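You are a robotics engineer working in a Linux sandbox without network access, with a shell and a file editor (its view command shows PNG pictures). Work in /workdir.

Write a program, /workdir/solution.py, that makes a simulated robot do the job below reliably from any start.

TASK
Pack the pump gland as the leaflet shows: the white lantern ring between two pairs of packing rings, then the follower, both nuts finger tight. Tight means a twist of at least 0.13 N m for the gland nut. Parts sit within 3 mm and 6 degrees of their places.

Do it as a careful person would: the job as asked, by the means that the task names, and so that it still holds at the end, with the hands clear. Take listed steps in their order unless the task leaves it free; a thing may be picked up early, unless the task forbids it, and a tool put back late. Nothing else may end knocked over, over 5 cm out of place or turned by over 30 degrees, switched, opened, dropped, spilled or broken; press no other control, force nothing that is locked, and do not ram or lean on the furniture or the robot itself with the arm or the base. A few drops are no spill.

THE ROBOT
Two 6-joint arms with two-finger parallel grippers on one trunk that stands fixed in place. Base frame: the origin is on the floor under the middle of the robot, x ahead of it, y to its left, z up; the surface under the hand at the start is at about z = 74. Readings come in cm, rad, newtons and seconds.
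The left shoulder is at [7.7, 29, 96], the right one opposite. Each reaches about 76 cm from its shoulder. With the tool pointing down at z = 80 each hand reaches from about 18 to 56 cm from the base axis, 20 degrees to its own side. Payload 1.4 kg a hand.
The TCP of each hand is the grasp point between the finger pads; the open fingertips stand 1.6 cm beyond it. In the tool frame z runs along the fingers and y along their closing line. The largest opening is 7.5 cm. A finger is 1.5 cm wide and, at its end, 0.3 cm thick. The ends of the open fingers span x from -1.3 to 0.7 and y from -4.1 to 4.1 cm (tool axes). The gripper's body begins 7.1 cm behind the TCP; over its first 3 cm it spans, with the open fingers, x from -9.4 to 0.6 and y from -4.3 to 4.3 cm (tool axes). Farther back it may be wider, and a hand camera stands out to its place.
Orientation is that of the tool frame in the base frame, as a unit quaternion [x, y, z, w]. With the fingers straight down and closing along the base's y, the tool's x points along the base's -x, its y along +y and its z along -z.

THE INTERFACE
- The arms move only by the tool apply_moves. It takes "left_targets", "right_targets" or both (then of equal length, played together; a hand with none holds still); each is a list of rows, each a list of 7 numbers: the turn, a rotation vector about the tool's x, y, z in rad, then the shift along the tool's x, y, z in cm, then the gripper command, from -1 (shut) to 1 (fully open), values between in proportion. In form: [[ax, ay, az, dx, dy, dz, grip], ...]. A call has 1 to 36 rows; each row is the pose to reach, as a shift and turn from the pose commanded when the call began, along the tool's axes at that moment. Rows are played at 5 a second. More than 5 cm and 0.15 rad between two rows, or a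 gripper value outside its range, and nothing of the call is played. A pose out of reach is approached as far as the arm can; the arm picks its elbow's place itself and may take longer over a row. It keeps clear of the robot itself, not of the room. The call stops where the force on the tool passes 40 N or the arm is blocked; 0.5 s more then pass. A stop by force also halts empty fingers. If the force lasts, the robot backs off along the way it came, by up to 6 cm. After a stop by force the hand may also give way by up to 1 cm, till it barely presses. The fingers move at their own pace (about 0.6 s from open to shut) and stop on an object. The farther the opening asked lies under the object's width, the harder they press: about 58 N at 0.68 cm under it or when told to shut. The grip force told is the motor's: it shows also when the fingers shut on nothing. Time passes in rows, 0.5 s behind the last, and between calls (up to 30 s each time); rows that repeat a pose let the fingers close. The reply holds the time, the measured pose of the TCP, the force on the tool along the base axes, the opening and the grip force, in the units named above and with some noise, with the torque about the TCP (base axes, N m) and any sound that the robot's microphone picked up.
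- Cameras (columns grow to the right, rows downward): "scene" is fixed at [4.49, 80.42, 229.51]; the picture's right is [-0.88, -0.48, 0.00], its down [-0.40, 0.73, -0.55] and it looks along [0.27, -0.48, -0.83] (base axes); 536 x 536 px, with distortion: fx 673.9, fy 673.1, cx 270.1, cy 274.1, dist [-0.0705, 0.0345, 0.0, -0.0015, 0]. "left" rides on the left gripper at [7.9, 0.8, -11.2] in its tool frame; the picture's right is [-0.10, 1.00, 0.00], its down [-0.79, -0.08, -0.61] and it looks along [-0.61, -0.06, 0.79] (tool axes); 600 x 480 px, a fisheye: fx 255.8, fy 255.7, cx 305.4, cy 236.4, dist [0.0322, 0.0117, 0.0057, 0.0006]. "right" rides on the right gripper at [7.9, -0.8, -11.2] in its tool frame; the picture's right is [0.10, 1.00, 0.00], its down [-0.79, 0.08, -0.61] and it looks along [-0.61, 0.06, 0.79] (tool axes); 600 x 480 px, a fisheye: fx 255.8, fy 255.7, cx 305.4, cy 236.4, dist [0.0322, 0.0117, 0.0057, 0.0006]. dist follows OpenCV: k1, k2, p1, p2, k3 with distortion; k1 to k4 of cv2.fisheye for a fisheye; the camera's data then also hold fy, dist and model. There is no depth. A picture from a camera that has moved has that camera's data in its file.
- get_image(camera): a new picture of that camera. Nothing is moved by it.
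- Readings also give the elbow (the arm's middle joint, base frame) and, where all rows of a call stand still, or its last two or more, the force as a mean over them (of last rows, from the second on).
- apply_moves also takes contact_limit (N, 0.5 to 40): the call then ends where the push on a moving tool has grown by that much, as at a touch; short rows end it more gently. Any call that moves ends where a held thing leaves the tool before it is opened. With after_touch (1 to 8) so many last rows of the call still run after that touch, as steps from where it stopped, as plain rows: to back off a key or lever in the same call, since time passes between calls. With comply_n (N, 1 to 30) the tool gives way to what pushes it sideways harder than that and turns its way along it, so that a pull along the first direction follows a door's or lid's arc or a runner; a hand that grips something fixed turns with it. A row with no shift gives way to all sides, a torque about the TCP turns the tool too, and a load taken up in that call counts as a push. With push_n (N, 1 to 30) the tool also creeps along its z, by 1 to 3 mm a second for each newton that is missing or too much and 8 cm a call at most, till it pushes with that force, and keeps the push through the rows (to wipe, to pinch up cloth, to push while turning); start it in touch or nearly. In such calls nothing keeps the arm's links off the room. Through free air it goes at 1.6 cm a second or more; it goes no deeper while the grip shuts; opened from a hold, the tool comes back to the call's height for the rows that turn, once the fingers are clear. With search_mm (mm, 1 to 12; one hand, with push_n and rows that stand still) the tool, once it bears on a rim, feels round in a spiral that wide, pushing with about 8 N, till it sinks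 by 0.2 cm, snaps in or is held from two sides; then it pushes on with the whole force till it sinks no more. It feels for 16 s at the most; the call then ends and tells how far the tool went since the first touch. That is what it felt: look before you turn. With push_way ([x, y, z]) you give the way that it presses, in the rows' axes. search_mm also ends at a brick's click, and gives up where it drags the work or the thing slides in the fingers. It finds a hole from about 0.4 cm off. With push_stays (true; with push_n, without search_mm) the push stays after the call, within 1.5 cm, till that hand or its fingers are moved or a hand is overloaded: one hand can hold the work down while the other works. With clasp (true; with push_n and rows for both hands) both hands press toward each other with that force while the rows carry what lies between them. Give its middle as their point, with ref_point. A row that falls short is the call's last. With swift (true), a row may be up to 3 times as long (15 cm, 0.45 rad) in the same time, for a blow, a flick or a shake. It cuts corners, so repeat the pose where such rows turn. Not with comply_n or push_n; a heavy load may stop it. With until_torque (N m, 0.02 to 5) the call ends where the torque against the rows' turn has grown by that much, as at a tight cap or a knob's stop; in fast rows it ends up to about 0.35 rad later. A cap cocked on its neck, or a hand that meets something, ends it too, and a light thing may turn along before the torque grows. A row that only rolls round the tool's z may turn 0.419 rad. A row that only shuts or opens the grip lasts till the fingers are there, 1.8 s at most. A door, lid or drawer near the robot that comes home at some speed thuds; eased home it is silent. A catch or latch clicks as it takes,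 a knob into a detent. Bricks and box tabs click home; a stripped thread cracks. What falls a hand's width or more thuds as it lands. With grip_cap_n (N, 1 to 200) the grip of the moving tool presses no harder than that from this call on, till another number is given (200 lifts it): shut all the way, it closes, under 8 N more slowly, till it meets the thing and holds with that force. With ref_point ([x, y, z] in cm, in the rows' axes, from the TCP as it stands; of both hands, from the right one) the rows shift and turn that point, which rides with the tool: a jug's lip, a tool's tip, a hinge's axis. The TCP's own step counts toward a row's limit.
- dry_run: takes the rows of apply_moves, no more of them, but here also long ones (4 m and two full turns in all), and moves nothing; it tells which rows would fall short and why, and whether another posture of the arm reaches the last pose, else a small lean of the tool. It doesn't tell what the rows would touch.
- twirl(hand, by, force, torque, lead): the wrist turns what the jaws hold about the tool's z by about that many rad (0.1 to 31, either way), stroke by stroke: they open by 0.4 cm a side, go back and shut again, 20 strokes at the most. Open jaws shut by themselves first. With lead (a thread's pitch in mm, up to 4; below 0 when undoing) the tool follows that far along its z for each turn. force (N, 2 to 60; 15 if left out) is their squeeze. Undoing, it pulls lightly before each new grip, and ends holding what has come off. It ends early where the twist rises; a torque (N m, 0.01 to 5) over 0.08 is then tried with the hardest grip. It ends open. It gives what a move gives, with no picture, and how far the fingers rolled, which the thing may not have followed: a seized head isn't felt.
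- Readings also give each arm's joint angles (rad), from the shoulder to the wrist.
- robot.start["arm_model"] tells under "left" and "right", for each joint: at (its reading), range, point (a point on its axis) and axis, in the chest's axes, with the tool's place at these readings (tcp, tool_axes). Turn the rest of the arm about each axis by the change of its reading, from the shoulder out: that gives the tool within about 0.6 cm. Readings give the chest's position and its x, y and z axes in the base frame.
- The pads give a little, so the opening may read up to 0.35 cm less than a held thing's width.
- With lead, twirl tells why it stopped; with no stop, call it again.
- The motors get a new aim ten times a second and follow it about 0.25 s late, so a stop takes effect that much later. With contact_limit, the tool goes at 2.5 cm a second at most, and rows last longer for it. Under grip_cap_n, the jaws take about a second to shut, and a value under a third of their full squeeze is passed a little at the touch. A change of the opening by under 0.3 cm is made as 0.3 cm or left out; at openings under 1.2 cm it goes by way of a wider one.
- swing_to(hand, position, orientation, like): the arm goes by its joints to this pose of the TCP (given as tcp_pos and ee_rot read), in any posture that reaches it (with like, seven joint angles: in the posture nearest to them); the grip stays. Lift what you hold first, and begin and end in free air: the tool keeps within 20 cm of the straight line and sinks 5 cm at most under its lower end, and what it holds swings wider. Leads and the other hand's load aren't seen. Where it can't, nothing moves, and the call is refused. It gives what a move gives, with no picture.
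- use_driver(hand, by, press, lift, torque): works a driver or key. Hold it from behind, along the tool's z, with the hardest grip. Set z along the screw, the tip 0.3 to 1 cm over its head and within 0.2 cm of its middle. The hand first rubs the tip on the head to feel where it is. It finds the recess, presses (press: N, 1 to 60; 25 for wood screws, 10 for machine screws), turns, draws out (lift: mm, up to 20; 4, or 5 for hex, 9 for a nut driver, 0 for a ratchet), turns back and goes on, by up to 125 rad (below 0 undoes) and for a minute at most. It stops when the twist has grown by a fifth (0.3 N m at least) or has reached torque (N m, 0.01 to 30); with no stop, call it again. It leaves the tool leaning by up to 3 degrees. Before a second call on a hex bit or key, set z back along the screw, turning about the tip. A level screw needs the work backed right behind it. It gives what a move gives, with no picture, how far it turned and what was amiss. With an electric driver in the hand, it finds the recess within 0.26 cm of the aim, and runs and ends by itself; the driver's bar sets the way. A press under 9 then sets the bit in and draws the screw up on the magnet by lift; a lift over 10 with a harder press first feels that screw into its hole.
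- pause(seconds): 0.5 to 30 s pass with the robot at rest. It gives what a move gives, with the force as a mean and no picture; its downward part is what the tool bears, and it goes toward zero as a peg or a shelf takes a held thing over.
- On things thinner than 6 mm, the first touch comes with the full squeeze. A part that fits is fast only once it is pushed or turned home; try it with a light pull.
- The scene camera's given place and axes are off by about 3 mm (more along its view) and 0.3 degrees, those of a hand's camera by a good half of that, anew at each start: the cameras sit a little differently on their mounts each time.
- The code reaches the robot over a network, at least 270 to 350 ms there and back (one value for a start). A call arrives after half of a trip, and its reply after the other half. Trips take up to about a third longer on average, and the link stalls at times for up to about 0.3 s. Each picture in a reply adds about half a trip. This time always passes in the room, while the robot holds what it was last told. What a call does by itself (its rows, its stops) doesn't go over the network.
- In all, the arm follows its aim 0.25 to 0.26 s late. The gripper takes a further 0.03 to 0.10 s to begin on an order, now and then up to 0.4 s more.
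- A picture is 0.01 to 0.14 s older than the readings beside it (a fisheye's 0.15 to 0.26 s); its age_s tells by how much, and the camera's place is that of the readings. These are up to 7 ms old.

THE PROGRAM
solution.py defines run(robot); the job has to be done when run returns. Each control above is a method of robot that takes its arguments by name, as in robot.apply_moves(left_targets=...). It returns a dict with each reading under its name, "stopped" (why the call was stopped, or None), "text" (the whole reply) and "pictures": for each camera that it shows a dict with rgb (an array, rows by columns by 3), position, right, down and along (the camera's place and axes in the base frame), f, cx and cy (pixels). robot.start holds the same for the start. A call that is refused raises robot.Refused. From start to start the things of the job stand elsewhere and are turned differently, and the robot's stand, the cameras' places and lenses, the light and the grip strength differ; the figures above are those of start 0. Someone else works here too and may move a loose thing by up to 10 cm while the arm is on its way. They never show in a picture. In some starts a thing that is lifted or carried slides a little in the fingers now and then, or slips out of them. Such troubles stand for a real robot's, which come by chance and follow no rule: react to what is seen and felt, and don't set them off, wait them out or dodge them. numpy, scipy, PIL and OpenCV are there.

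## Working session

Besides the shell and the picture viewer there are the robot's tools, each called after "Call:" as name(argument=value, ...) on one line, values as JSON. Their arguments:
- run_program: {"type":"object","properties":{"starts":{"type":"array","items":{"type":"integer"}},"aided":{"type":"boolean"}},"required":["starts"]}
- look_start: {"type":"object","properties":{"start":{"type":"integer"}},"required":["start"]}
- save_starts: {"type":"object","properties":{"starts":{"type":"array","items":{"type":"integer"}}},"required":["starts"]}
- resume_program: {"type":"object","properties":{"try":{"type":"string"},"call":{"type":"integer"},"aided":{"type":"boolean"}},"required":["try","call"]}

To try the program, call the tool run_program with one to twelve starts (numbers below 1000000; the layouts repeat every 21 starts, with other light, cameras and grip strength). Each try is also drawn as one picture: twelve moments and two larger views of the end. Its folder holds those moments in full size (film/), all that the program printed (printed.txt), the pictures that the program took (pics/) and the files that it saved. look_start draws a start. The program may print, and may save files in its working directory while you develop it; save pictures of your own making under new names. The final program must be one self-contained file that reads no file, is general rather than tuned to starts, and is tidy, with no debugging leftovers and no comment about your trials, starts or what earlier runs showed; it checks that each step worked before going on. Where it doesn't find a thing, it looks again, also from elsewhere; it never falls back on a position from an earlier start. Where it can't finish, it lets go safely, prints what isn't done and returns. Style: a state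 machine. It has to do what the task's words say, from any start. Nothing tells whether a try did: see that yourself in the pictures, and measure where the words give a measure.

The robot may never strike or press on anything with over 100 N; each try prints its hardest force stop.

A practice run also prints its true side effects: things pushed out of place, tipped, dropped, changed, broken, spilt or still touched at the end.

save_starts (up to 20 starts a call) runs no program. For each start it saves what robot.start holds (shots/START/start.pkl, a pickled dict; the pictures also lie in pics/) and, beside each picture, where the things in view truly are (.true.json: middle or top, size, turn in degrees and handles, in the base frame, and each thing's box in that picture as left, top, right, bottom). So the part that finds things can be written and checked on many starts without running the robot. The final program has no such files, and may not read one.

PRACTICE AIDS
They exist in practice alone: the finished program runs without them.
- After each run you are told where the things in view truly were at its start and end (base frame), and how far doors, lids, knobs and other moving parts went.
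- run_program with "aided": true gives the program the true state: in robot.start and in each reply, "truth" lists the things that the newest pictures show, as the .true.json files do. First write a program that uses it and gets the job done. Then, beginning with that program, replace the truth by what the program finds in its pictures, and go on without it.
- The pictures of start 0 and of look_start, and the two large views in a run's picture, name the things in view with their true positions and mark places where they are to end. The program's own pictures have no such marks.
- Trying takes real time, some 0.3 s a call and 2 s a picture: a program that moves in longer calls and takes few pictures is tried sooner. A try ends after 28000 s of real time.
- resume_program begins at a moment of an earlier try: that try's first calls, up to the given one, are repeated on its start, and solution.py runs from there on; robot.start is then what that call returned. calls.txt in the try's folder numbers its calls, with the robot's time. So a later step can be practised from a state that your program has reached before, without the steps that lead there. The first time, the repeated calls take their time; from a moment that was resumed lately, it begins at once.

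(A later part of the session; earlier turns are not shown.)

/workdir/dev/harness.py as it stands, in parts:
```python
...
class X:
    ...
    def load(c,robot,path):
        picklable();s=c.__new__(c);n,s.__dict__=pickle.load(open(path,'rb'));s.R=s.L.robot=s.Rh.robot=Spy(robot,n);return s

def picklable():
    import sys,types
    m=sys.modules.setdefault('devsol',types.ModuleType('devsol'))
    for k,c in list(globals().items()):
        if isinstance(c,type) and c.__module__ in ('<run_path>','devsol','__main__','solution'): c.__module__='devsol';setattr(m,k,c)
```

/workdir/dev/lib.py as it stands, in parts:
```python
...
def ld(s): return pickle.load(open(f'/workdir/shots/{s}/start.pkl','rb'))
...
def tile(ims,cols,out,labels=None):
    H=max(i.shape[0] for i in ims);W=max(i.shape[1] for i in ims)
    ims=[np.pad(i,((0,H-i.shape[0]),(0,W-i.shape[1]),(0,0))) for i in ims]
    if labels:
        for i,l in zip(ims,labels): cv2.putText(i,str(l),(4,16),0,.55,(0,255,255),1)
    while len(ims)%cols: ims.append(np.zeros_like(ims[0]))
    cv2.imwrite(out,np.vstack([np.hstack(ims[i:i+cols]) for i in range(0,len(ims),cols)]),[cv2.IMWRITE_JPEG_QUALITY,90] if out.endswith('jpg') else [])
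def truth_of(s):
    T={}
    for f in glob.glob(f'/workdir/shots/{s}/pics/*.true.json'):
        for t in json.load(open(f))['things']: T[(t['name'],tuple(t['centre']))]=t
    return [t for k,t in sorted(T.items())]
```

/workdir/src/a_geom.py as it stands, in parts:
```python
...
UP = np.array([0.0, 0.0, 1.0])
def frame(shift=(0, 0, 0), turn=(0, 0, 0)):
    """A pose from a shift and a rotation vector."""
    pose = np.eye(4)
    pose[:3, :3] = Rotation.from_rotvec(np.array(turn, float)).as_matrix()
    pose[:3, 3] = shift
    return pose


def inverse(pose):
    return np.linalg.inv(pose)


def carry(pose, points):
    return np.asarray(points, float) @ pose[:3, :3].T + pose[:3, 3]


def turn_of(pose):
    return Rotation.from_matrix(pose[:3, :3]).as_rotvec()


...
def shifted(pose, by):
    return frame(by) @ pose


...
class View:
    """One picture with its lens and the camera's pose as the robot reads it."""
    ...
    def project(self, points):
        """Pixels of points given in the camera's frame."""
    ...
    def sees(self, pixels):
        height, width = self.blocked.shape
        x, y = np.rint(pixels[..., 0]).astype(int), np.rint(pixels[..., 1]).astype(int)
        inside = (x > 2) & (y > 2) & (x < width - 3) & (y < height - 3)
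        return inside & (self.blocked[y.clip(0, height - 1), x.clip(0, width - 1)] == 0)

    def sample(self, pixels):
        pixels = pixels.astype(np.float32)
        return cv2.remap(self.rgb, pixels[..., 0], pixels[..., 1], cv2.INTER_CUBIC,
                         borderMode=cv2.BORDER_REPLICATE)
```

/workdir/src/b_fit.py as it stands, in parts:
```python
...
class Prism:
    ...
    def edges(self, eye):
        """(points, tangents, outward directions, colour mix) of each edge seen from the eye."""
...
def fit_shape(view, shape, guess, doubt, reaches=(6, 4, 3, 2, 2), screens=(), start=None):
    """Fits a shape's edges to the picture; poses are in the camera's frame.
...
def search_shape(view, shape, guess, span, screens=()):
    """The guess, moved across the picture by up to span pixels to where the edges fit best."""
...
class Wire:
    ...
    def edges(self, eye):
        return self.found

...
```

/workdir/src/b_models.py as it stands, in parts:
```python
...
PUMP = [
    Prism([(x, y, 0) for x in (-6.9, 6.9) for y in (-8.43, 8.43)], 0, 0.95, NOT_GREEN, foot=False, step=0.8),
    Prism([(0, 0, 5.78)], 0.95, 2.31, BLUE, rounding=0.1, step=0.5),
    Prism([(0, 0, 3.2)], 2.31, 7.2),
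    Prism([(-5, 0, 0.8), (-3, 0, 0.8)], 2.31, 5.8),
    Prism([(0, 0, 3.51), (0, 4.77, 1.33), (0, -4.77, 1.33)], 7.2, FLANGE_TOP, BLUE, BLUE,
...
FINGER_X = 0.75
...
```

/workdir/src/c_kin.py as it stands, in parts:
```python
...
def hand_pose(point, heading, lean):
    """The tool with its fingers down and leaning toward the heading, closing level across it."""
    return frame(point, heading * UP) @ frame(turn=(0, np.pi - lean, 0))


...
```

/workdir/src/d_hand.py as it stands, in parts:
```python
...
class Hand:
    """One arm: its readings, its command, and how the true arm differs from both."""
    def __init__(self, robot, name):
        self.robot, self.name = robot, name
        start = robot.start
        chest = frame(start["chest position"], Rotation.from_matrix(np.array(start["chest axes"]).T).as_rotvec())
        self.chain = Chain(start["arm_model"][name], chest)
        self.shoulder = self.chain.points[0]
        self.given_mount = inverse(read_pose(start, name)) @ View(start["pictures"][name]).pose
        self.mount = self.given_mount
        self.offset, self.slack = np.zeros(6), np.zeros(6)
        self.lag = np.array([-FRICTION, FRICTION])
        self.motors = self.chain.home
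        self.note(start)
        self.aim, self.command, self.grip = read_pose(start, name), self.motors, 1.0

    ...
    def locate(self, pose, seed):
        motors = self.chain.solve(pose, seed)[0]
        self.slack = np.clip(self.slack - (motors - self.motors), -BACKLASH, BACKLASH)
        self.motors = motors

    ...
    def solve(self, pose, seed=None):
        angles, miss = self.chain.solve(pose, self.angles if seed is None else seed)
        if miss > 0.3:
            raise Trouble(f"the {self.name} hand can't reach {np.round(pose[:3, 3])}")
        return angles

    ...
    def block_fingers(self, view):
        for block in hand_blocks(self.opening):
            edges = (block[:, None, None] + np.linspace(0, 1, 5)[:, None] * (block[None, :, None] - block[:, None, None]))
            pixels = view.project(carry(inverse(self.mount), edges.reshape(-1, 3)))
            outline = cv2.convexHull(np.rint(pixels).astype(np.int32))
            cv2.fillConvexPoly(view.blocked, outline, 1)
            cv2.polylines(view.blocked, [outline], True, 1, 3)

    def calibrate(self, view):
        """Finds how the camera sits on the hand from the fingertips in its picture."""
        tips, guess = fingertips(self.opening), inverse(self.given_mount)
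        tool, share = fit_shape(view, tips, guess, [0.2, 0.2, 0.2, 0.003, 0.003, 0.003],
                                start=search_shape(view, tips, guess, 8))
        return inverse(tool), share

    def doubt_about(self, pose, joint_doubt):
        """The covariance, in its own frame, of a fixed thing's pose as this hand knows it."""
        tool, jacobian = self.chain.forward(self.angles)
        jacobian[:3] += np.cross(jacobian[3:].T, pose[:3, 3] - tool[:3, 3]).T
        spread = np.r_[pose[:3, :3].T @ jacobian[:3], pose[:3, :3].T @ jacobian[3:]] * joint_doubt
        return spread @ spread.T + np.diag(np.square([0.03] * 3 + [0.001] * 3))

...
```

```bash
cd /workdir; cat > tmp/r1.py <<'E'
exec(open('/workdir/dev/lib.py').read())
D=np.radians
class R: start=ld(0)
h=Hand(R,'right');c=h.chain
print(c.low,c.high,c.points,c.tool)
CORNER=np.array([FINGER_X,0,1.6])
def grasp(point,heading,lean,back=0.2):
    P=hand_pose((0,0,0),heading,lean)
    return shifted(P,np.array(point)-back*np.array([np.cos(heading),np.sin(heading),0])-carry(P,CORNER))
def q(P):
    a,m=c.solve(P)
    if m>.05: return -1
    mar=min((a-c.low)[3:].min(),(c.high-a)[3:].min())
    return a[2] if mar>.08 else -.5
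for s in range(20):
    t=[t for t in truth_of(s) if 'foll' in t['name']][0]
    pump=(54,-20.5) if s==19 else (54,-10)
    out=[]
    for lim in (17,30,40):
        best=(-9,)
        for d in [x for x in (-40,-30,-17,0,17,30,40) if abs(x)<=lim]:
            for lean in (10,20,30,40,47):
                pk=max((q(grasp((*t['centre'][:2],75),D(t['yaw']+a+d),D(lean))),t['yaw']+a+d) for a in (0,180))
                pl=max((q(grasp((*pump,88),D(a+d),D(lean))),a+d) for a in (90,-90))
                best=max(best,(round(min(pk[0],pl[0]),2),d,lean,pk[1],pl[1]))
        out.append(tuple(map(float,best)))
    print(s,t['centre'][:2],t['yaw'],out)
E
python tmp/r1.py
```

```text
[-2.58 -1.54  0.03 -1.54  0.03 -2.06] [3.02 2.06 3.05 1.54 3.11 2.06] [[  5.99 -30.    91.91]
 [  7.66 -31.09  96.  ]
 [  9.77 -32.48 122.28]
 [ 30.73 -46.21 125.17]
 [ 33.99 -48.35 117.75]
 [ 30.63 -46.22 114.24]] [[ -1.     0.02  -0.01  26.05]
 [  0.02   1.    -0.01 -46.26]
 [  0.01  -0.01  -1.   101.21]
 [  0.     0.     0.     1.  ]]
0 [57.9, -23.3] -81.0 [(0.98, -17.0, 47.0, 82.0, 73.0), (1.33, -30.0, 47.0, 69.0, 60.0), (1.52, -40.0, 47.0, 59.0, 50.0)]
1 [58.0, -32.4] -116.0 [(1.39, -17.0, 47.0, 47.0, 73.0), (1.58, -30.0, 47.0, 34.0, 60.0), (1.67, -40.0, 47.0, 24.0, 50.0)]
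2 [60.2, -34.1] -41.0 [(1.35, -17.0, 47.0, -58.0, 73.0), (1.35, -17.0, 47.0, -58.0, 73.0), (1.35, -17.0, 47.0, -58.0, 73.0)]
3 [64.2, -34.6] -83.0 [(-1.0, 17.0, 47.0, -66.0, 107.0), (-1.0, 30.0, 47.0, -53.0, 120.0), (0.81, 40.0, 47.0, -43.0, -50.0)]
4 [60.4, -25.0] -99.0 [(1.22, -17.0, 47.0, 64.0, 73.0), (1.46, -30.0, 47.0, 51.0, 60.0), (1.59, -40.0, 47.0, 41.0, 50.0)]
5 [56.7, -26.0] -42.0 [(1.39, -17.0, 47.0, -59.0, 73.0), (1.39, -17.0, 47.0, -59.0, 73.0), (1.39, -17.0, 47.0, -59.0, 73.0)]
6 [65.8, -26.2] -80.0 [(-1.0, 17.0, 47.0, 117.0, 107.0), (-1.0, 30.0, 47.0, -50.0, 120.0), (0.81, 40.0, 47.0, -40.0, -50.0)]
7 [55.7, -33.2] -103.0 [(1.39, -17.0, 47.0, 60.0, 73.0), (1.58, -30.0, 47.0, 47.0, 60.0), (1.67, -40.0, 47.0, 37.0, 50.0)]
8 [55.2, -26.3] -87.0 [(1.32, -17.0, 47.0, 76.0, 73.0), (1.58, -30.0, 47.0, 63.0, 60.0), (1.67, -40.0, 47.0, 53.0, 50.0)]
9 [55.8, -21.9] -108.0 [(1.39, -17.0, 47.0, 55.0, 73.0), (1.58, -30.0, 47.0, 42.0, 60.0), (1.67, -40.0, 47.0, 32.0, 50.0)]
10 [59.4, -30.5] -61.0 [(0.99, 0.0, 47.0, -61.0, 90.0), (0.99, 0.0, 47.0, -61.0, 90.0), (0.99, 0.0, 47.0, -61.0, 90.0)]
11 [58.7, -26.2] -103.0 [(1.39, -17.0, 47.0, 60.0, 73.0), (1.58, -30.0, 47.0, 47.0, 60.0), (1.67, -40.0, 47.0, 37.0, 50.0)]
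12 [64.1, -35.4] -89.0 [(-1.0, 17.0, 47.0, -72.0, 107.0), (0.47, -30.0, 47.0, 61.0, 60.0), (0.94, -40.0, 47.0, 51.0, 50.0)]
13 [59.7, -36.3] -47.0 [(1.3, -17.0, 47.0, -64.0, 73.0), (1.3, -17.0, 47.0, -64.0, 73.0), (1.3, -17.0, 47.0, -64.0, 73.0)]
14 [57.4, -34.1] -92.0 [(1.03, -17.0, 47.0, 71.0, 73.0), (1.36, -30.0, 47.0, 58.0, 60.0), (1.55, -40.0, 47.0, 48.0, 50.0)]
15 [63.3, -23.0] -81.0 [(-1.0, 17.0, 47.0, 116.0, 107.0), (0.82, -30.0, 47.0, 69.0, 60.0), (1.11, -40.0, 47.0, 59.0, 50.0)]
16 [61.6, -36.8] -43.0 [(1.24, -17.0, 47.0, -60.0, 73.0), (1.24, -17.0, 47.0, -60.0, 73.0), (1.24, -17.0, 47.0, -60.0, 73.0)]
17 [57.7, -38.8] -71.0 [(0.99, 0.0, 47.0, -71.0, 90.0), (0.99, 0.0, 47.0, -71.0, 90.0), (0.99, 0.0, 47.0, -71.0, 90.0)]
18 [62.6, -29.0] -81.0 [(-1.0, 17.0, 47.0, -64.0, 107.0), (0.72, -30.0, 47.0, 69.0, 60.0), (1.07, -40.0, 47.0, 59.0, 50.0)]
19 [58.9, -41.3] -81.0 [(0.92, 0.0, 47.0, -81.0, 90.0), (1.15, 30.0, 47.0, -51.0, -60.0), (1.38, 40.0, 47.0, -41.0, -50.0)]
```

```bash
cd /workdir; cat > tmp/d1.py <<'E'
exec(open('/workdir/dev/lib.py').read())
S=(0,1,2,3,5,7,9,11,13,15,16,19)
CELL=.2
gx,gy=np.meshgrid(np.arange(85,15,-CELL),np.arange(60,-60,-CELL),indexing='ij');GRID=np.stack([gx,gy,np.full_like(gx,74)],-1)
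ims=[]
for s in S[:6]:
    st,out=pickle.load(open(f'runs/010_start{s}/survey.pkl','rb'))
    for k in (0,1,3):
        v=View(out[k][1]);px=v.project(carry(inverse(v.pose),GRID+.6*UP));im=v.sample(px)*v.sees(px)[...,None]
        ims.append(np.clip(im[...,::-1],0,255).astype(np.uint8))
tile(ims,3,'tmp/sv.jpg')
E
python tmp/d1.py
```

```text
(no output)
```

View /workdir/tmp/sv.jpg

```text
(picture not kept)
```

```bash
cd /workdir; cat > src/e_see.py <<'E'


# ------------------------------------------------------------ finding things

TABLE = 74.0
CELL = 0.2
BENCH = np.stack(np.meshgrid(np.arange(15, 85, CELL), np.arange(-60, 60, CELL), TABLE), -1)[:, :, 0]


# Colour tests, on the logarithms of red, green and blue over the bench's own.
def is_blue(r, g, b):
    return (b - r > 0.45) & (b - g > 0.35)


def is_black(r, g, b):
    return (r - g > 0.13) & (g < -0.35) & (r - b < 0.5)


def is_white(r, g, b):
    return (r > 0.35) & (r - g > 0.15) & (r - b < 0.55)


def is_warm(r, g, b):
    return r - b > 0.6


def overhead(view, test, height, screens=()):
    """Where on the bench a thing of that height would pass the colour test, and where it could be seen."""
    points = BENCH + height * UP
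    pixels = view.project(carry(inverse(view.eye), points))
    seen = view.sees(pixels) & (view.eye[2, 3] - points[..., 2] > 0.25 * np.linalg.norm(points - view.eye[:3, 3], axis=-1))
    colours = np.log(np.maximum(cv2.blur(view.sample(pixels), (3, 3)), 0) + 4)
    if not seen.any():
        return seen, seen
    colours -= np.median(colours[seen], axis=0)
    covered = np.zeros_like(view.blocked)
    for shape, pose in screens:
        for prism in shape:
            corners = np.concatenate([np.c_[prism.rim, np.full(len(prism.rim), z)] for z in (prism.bottom, prism.top)])
            view.cover(covered, carry(inverse(view.eye) @ pose, corners))
    seen &= cv2.remap(covered, *np.float32(pixels).transpose(2, 0, 1), cv2.INTER_NEAREST) == 0
    return test(*colours.transpose(2, 0, 1)) & seen, seen


def patches(mask, radius, least, most=8):
    """The middles of round patches in an overhead mask that stand free of others, best first."""
    reach = int((radius + 2.5) / CELL)
    away = np.hypot(*np.mgrid[-reach:reach + 1, -reach:reach + 1]) * CELL
    inside, around = away <= radius, (away > radius + 1.5) & (away <= radius + 2.5)
    score = cv2.filter2D(np.float32(mask), -1, inside / inside.sum() - around / around.sum())
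    found = []
    while score.max() > least and len(found) < most:
        found.append(BENCH[np.unravel_index(score.argmax(), score.shape)])
        score[np.linalg.norm(BENCH - found[-1], axis=-1) < 1.5 * radius + 0.5] = 0
    return found
E
python - <<'E'
import re
p='/workdir/src/a_geom.py';s=open(p).read()
s+='''
    def cover(self, mask, points):
        """Marks the outline of some points (camera frame) in a mask."""
        outline = cv2.convexHull(np.rint(self.project(points)).astype(np.int32))
        cv2.fillConvexPoly(mask, outline, 1)
        cv2.polylines(mask, [outline], True, 1, 3)
'''
open(p,'w').write(s)
p='/workdir/src/d_hand.py';s=open(p).read()
s=s.replace('''            pixels = view.project(carry(inverse(self.mount), edges.reshape(-1, 3)))
            outline = cv2.convexHull(np.rint(pixels).astype(np.int32))
            cv2.fillConvexPoly(view.blocked, outline, 1)
            cv2.polylines(view.blocked, [outline], True, 1, 3)
''','''            view.cover(view.blocked, carry(inverse(self.mount), edges.reshape(-1, 3)))
''')
open(p,'w').write(s)
E
cat > tmp/d2.py <<'E'
exec(open('/workdir/dev/lib.py').read())
import time
S=(0,1,2,3,5,7,9,11,13,15,16,19)
def setup(s,k):
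    st,out=pickle.load(open(f'runs/010_start{s}/survey.pkl','rb'))
    class R: start=st
    c,p,T=out[k];h=Hand(R,c);h.mount,sh=h.calibrate(View(st['pictures'][c]))
    v=View(p);h.locate(v.pose@inverse(h.given_mount),h.motors);h.slack[:]=0;h.block_fingers(v);v.eye=h.pose@h.mount
    return h,v,T
if __name__=='__main__':
  ims=[]
  for s in S:
    for k in (0,1,3):
        h,v,T=setup(s,k);t0=time.time()
        m,seen=overhead(v,is_blue,3.5)
        P=patches(m,5,.3,3);res=[]
        for p in P[:1]:
            for yaw in np.radians([-60,-30,0,30,60,90]):
                W=frame(p,yaw*UP);g=inverse(v.eye)@W
                F,sh=fit_shape(v,PUMP,g,h.doubt_about(W,.03)+np.diag(np.square([3,3,0,0,0,.3])),(16,12,8,6,4,3,2,2),start=search_shape(v,PUMP,g,20))
                res.append((round(sh,2),F))
        sh,F=max(res,key=lambda r:r[0]);W=v.eye@F
        print(s,k,[p[:2] for p in P],[r[0] for r in res],W[:3,3],np.degrees(turn_of(W)),'%.1fs'%(time.time()-t0))
E
python tmp/d2.py
```

```text
0 0 [array([ 55.6, -11.2])] [0.3, 0.78, 0.78, 0.77, 0.34, 0.34] [ 56.3  -10.47  75.24] [ 1.45 -2.7  -6.5 ] 0.4s
0 1 [array([52.6, -9.2]), array([84.8, 10.2])] [0.34, 0.82, 0.82, 0.44, 0.42, 0.35] [54.3  -8.57 74.71] [ 3.74 -2.04 -5.93] 0.4s
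0 3 [array([54. , -9.6]), array([84.8,  8. ]), array([ 59.2, -18.2])] [0.58, 0.82, 0.81, 0.82, 0.48, 0.58] [ 54.58 -10.77  74.6 ] [ 1.18 -3.16 -1.8 ] 0.4s
1 0 [array([ 51.4, -11.4])] [0.41, 0.87, 0.88, 0.88, 0.42, 0.39] [52.72 -9.99 72.83] [-0.69  1.98  2.17] 0.4s
1 1 [array([ 52., -11.])] [0.4, 0.91, 0.91, 0.91, 0.48, 0.37] [ 53.82 -10.59  73.27] [-1.64  1.13  2.23] 0.4s
1 3 [array([ 53.6, -10.6]), array([ 59.6, -19.8])] [0.6, 0.87, 0.87, 0.87, 0.54, 0.6] [ 53.79 -11.62  75.23] [-2.55 -0.44 -0.81] 0.4s
2 0 [array([ 52.6, -10.6]), array([ 83., -60.])] [0.41, 0.78, 0.78, 0.77, 0.43, 0.43] [53.29 -9.42 73.74] [0.78 1.03 1.48] 0.3s
2 1 [array([ 52. , -10.2])] [0.35, 0.84, 0.84, 0.84, 0.41, 0.37] [53.85 -9.55 73.53] [0.61 0.83 1.8 ] 0.4s
2 3 [array([ 55.2, -11.8]), array([ 60. , -18.2]), array([84.6, -4.2])] [0.55, 0.82, 0.82, 0.8, 0.46, 0.5] [ 55.22 -11.99  76.14] [-2.74 -2.34 -0.41] 0.3s
3 0 [array([56., -9.]), array([83.8, -7. ]), array([59.6, -1.8])] [0.43, 0.56, 0.83, 0.83, 0.36, 0.37] [56.   -9.28 76.06] [ 2.78 -3.22 -2.95] 0.3s
3 1 [array([53. , -8.2])] [0.38, 0.88, 0.88, 0.44, 0.44, 0.39] [54.49 -7.52 74.86] [ 4.51 -2.35 -2.56] 0.4s
3 3 [array([51.6, -8.4]), array([ 79.4, -59.8]), array([ 56. , -15.2])] [0.57, 0.84, 0.84, 0.63, 0.5, 0.57] [ 52.86 -10.08  73.33] [ 0.23  1.91 -1.02] 0.4s
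5 0 [array([ 52.6, -11.8])] [0.37, 0.83, 0.83, 0.82, 0.33, 0.29] [ 54.   -10.58  73.06] [-0.8   1.08 -0.63] 0.4s
5 1 [array([ 52.2, -11. ])] [0.37, 0.86, 0.87, 0.86, 0.43, 0.4] [ 54.02 -10.44  73.61] [-0.75  0.21 -0.88] 0.4s
5 3 [array([ 54., -11.]), array([ 60.2, -20.2])] [0.53, 0.76, 0.76, 0.73, 0.48, 0.55] [ 54.26 -11.87  75.34] [-2.02 -1.55 -1.07] 0.4s
7 0 [array([ 54.2, -11. ])] [0.35, 0.79, 0.79, 0.79, 0.32, 0.38] [ 54.74 -10.15  74.36] [-0.71 -2.06  0.71] 0.4s
7 1 [array([53.2, -9.6])] [0.37, 0.87, 0.87, 0.87, 0.44, 0.42] [54.9  -9.09 74.48] [ 0.47 -2.17  0.74] 0.4s
7 3 [array([52.6, -7.4]), array([ 84.8, -57.8]), array([ 78.4, -53. ])] [0.6, 0.84, 0.85, 0.85, 0.52, 0.59] [54.03 -9.36 72.99] [1.57 0.71 0.18] 0.4s
9 0 [array([ 53.6, -10.6])] [0.39, 0.8, 0.8, 0.8, 0.38, 0.29] [54.3  -9.6  74.18] [ 1.61  0.19 -0.95] 0.3s
9 1 [array([52. , -9.6])] [0.42, 0.82, 0.83, 0.82, 0.44, 0.43] [53.91 -9.01 73.75] [ 2.11  0.11 -0.77] 0.4s
9 3 [array([51.2, -5.8]), array([ 76.6, -49.2]), array([ 56. , -12.2])] [0.63, 0.88, 0.9, 0.88, 0.57, 0.63] [53.74 -8.39 72.16] [ 2.56  1.87 -0.22] 0.4s
11 0 [array([56.6, -8.8]), array([84.8, -8.4]), array([60.8, -1.2])] [0.4, 0.54, 0.79, 0.78, 0.35, 0.28] [56.45 -9.12 76.58] [ 2.46 -4.85 -1.84] 0.3s
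11 1 [array([53.8, -7.4])] [0.36, 0.55, 0.84, 0.45, 0.44, 0.4] [55.3  -6.94 75.66] [ 4.88 -4.24 -1.71] 0.4s
11 3 [array([ 54.6, -11.8]), array([ 61.8, -21.6])] [0.61, 0.83, 0.83, 0.83, 0.58, 0.58] [ 54.51 -12.04  76.  ] [-3.1  -1.48  0.02] 0.4s
13 0 [array([ 51.2, -13.4]), array([84.8, 59.8]), array([78.4, 54. ])] [0.37, 0.8, 0.8, 0.8, 0.38, 0.36] [ 53.78 -11.52  72.3 ] [-1.39  2.55 -3.14] 0.3s
13 1 [array([ 51.4, -11.8])] [0.4, 0.88, 0.88, 0.88, 0.42, 0.38] [ 53.25 -11.5   73.21] [-1.81  1.52 -3.56] 0.4s
13 3 [array([53. , -7.6]), array([ 84.6, -55.2]), array([ 57.8, -14. ])] [0.59, 0.81, 0.86, 0.85, 0.56, 0.59] [54.35 -9.22 73.18] [1.95 0.48 0.85] 0.4s
15 0 [array([ 54.6, -11.2])] [0.3, 0.86, 0.86, 0.87, 0.38, 0.27] [ 55.19 -10.16  74.42] [ 1.66 -0.4  -4.  ] 0.3s
15 1 [array([52.2, -9.8])] [0.36, 0.88, 0.88, 0.88, 0.46, 0.42] [53.82 -9.11 74.16] [ 2.47 -0.14 -3.94] 0.3s
15 3 [array([52.2, -7.6]), array([ 78.2, -54.2]), array([ 84.4, -60. ])] [0.56, 0.82, 0.82, 0.82, 0.51, 0.56] [53.64 -9.51 72.96] [ 1.76  1.14 -0.38] 0.3s
16 0 [array([ 53.2, -11. ])] [0.3, 0.8, 0.8, 0.81, 0.36, 0.33] [54.1  -9.79 73.73] [-0.29 -0.08  0.75] 0.3s
16 1 [array([ 52.4, -10.2])] [0.39, 0.88, 0.88, 0.88, 0.41, 0.39] [54.28 -9.81 74.08] [-0.29 -0.36 -0.06] 0.4s
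16 3 [array([51.8, -8.8]), array([ 77.2, -60. ]), array([ 56.2, -15.6])] [0.57, 0.84, 0.84, 0.6, 0.46, 0.55] [ 52.88 -10.53  73.56] [ 0.9   0.29 -3.07] 0.4s
19 0 [array([ 51.8, -20.8]), array([76.2, 59.6]), array([73.6, 52. ])] [0.36, 0.88, 0.88, 0.88, 0.41, 0.43] [ 54.04 -20.24  73.59] [-1.97 -0.07  3.35] 0.4s
19 1 [array([ 53.8, -19.4]), array([74.8, 59.8])] [0.43, 0.51, 0.87, 0.87, 0.41, 0.42] [ 55.46 -20.21  74.47] [-1.93 -1.02  3.11] 0.4s
19 3 [array([ 51.2, -17.2]), array([ 55. , -24.4]), array([83.6, 59.8])] [0.5, 0.8, 0.8, 0.4, 0.32, 0.47] [ 52.57 -20.29  73.45] [ 0.3   1.07 -1.95] 0.4s
```

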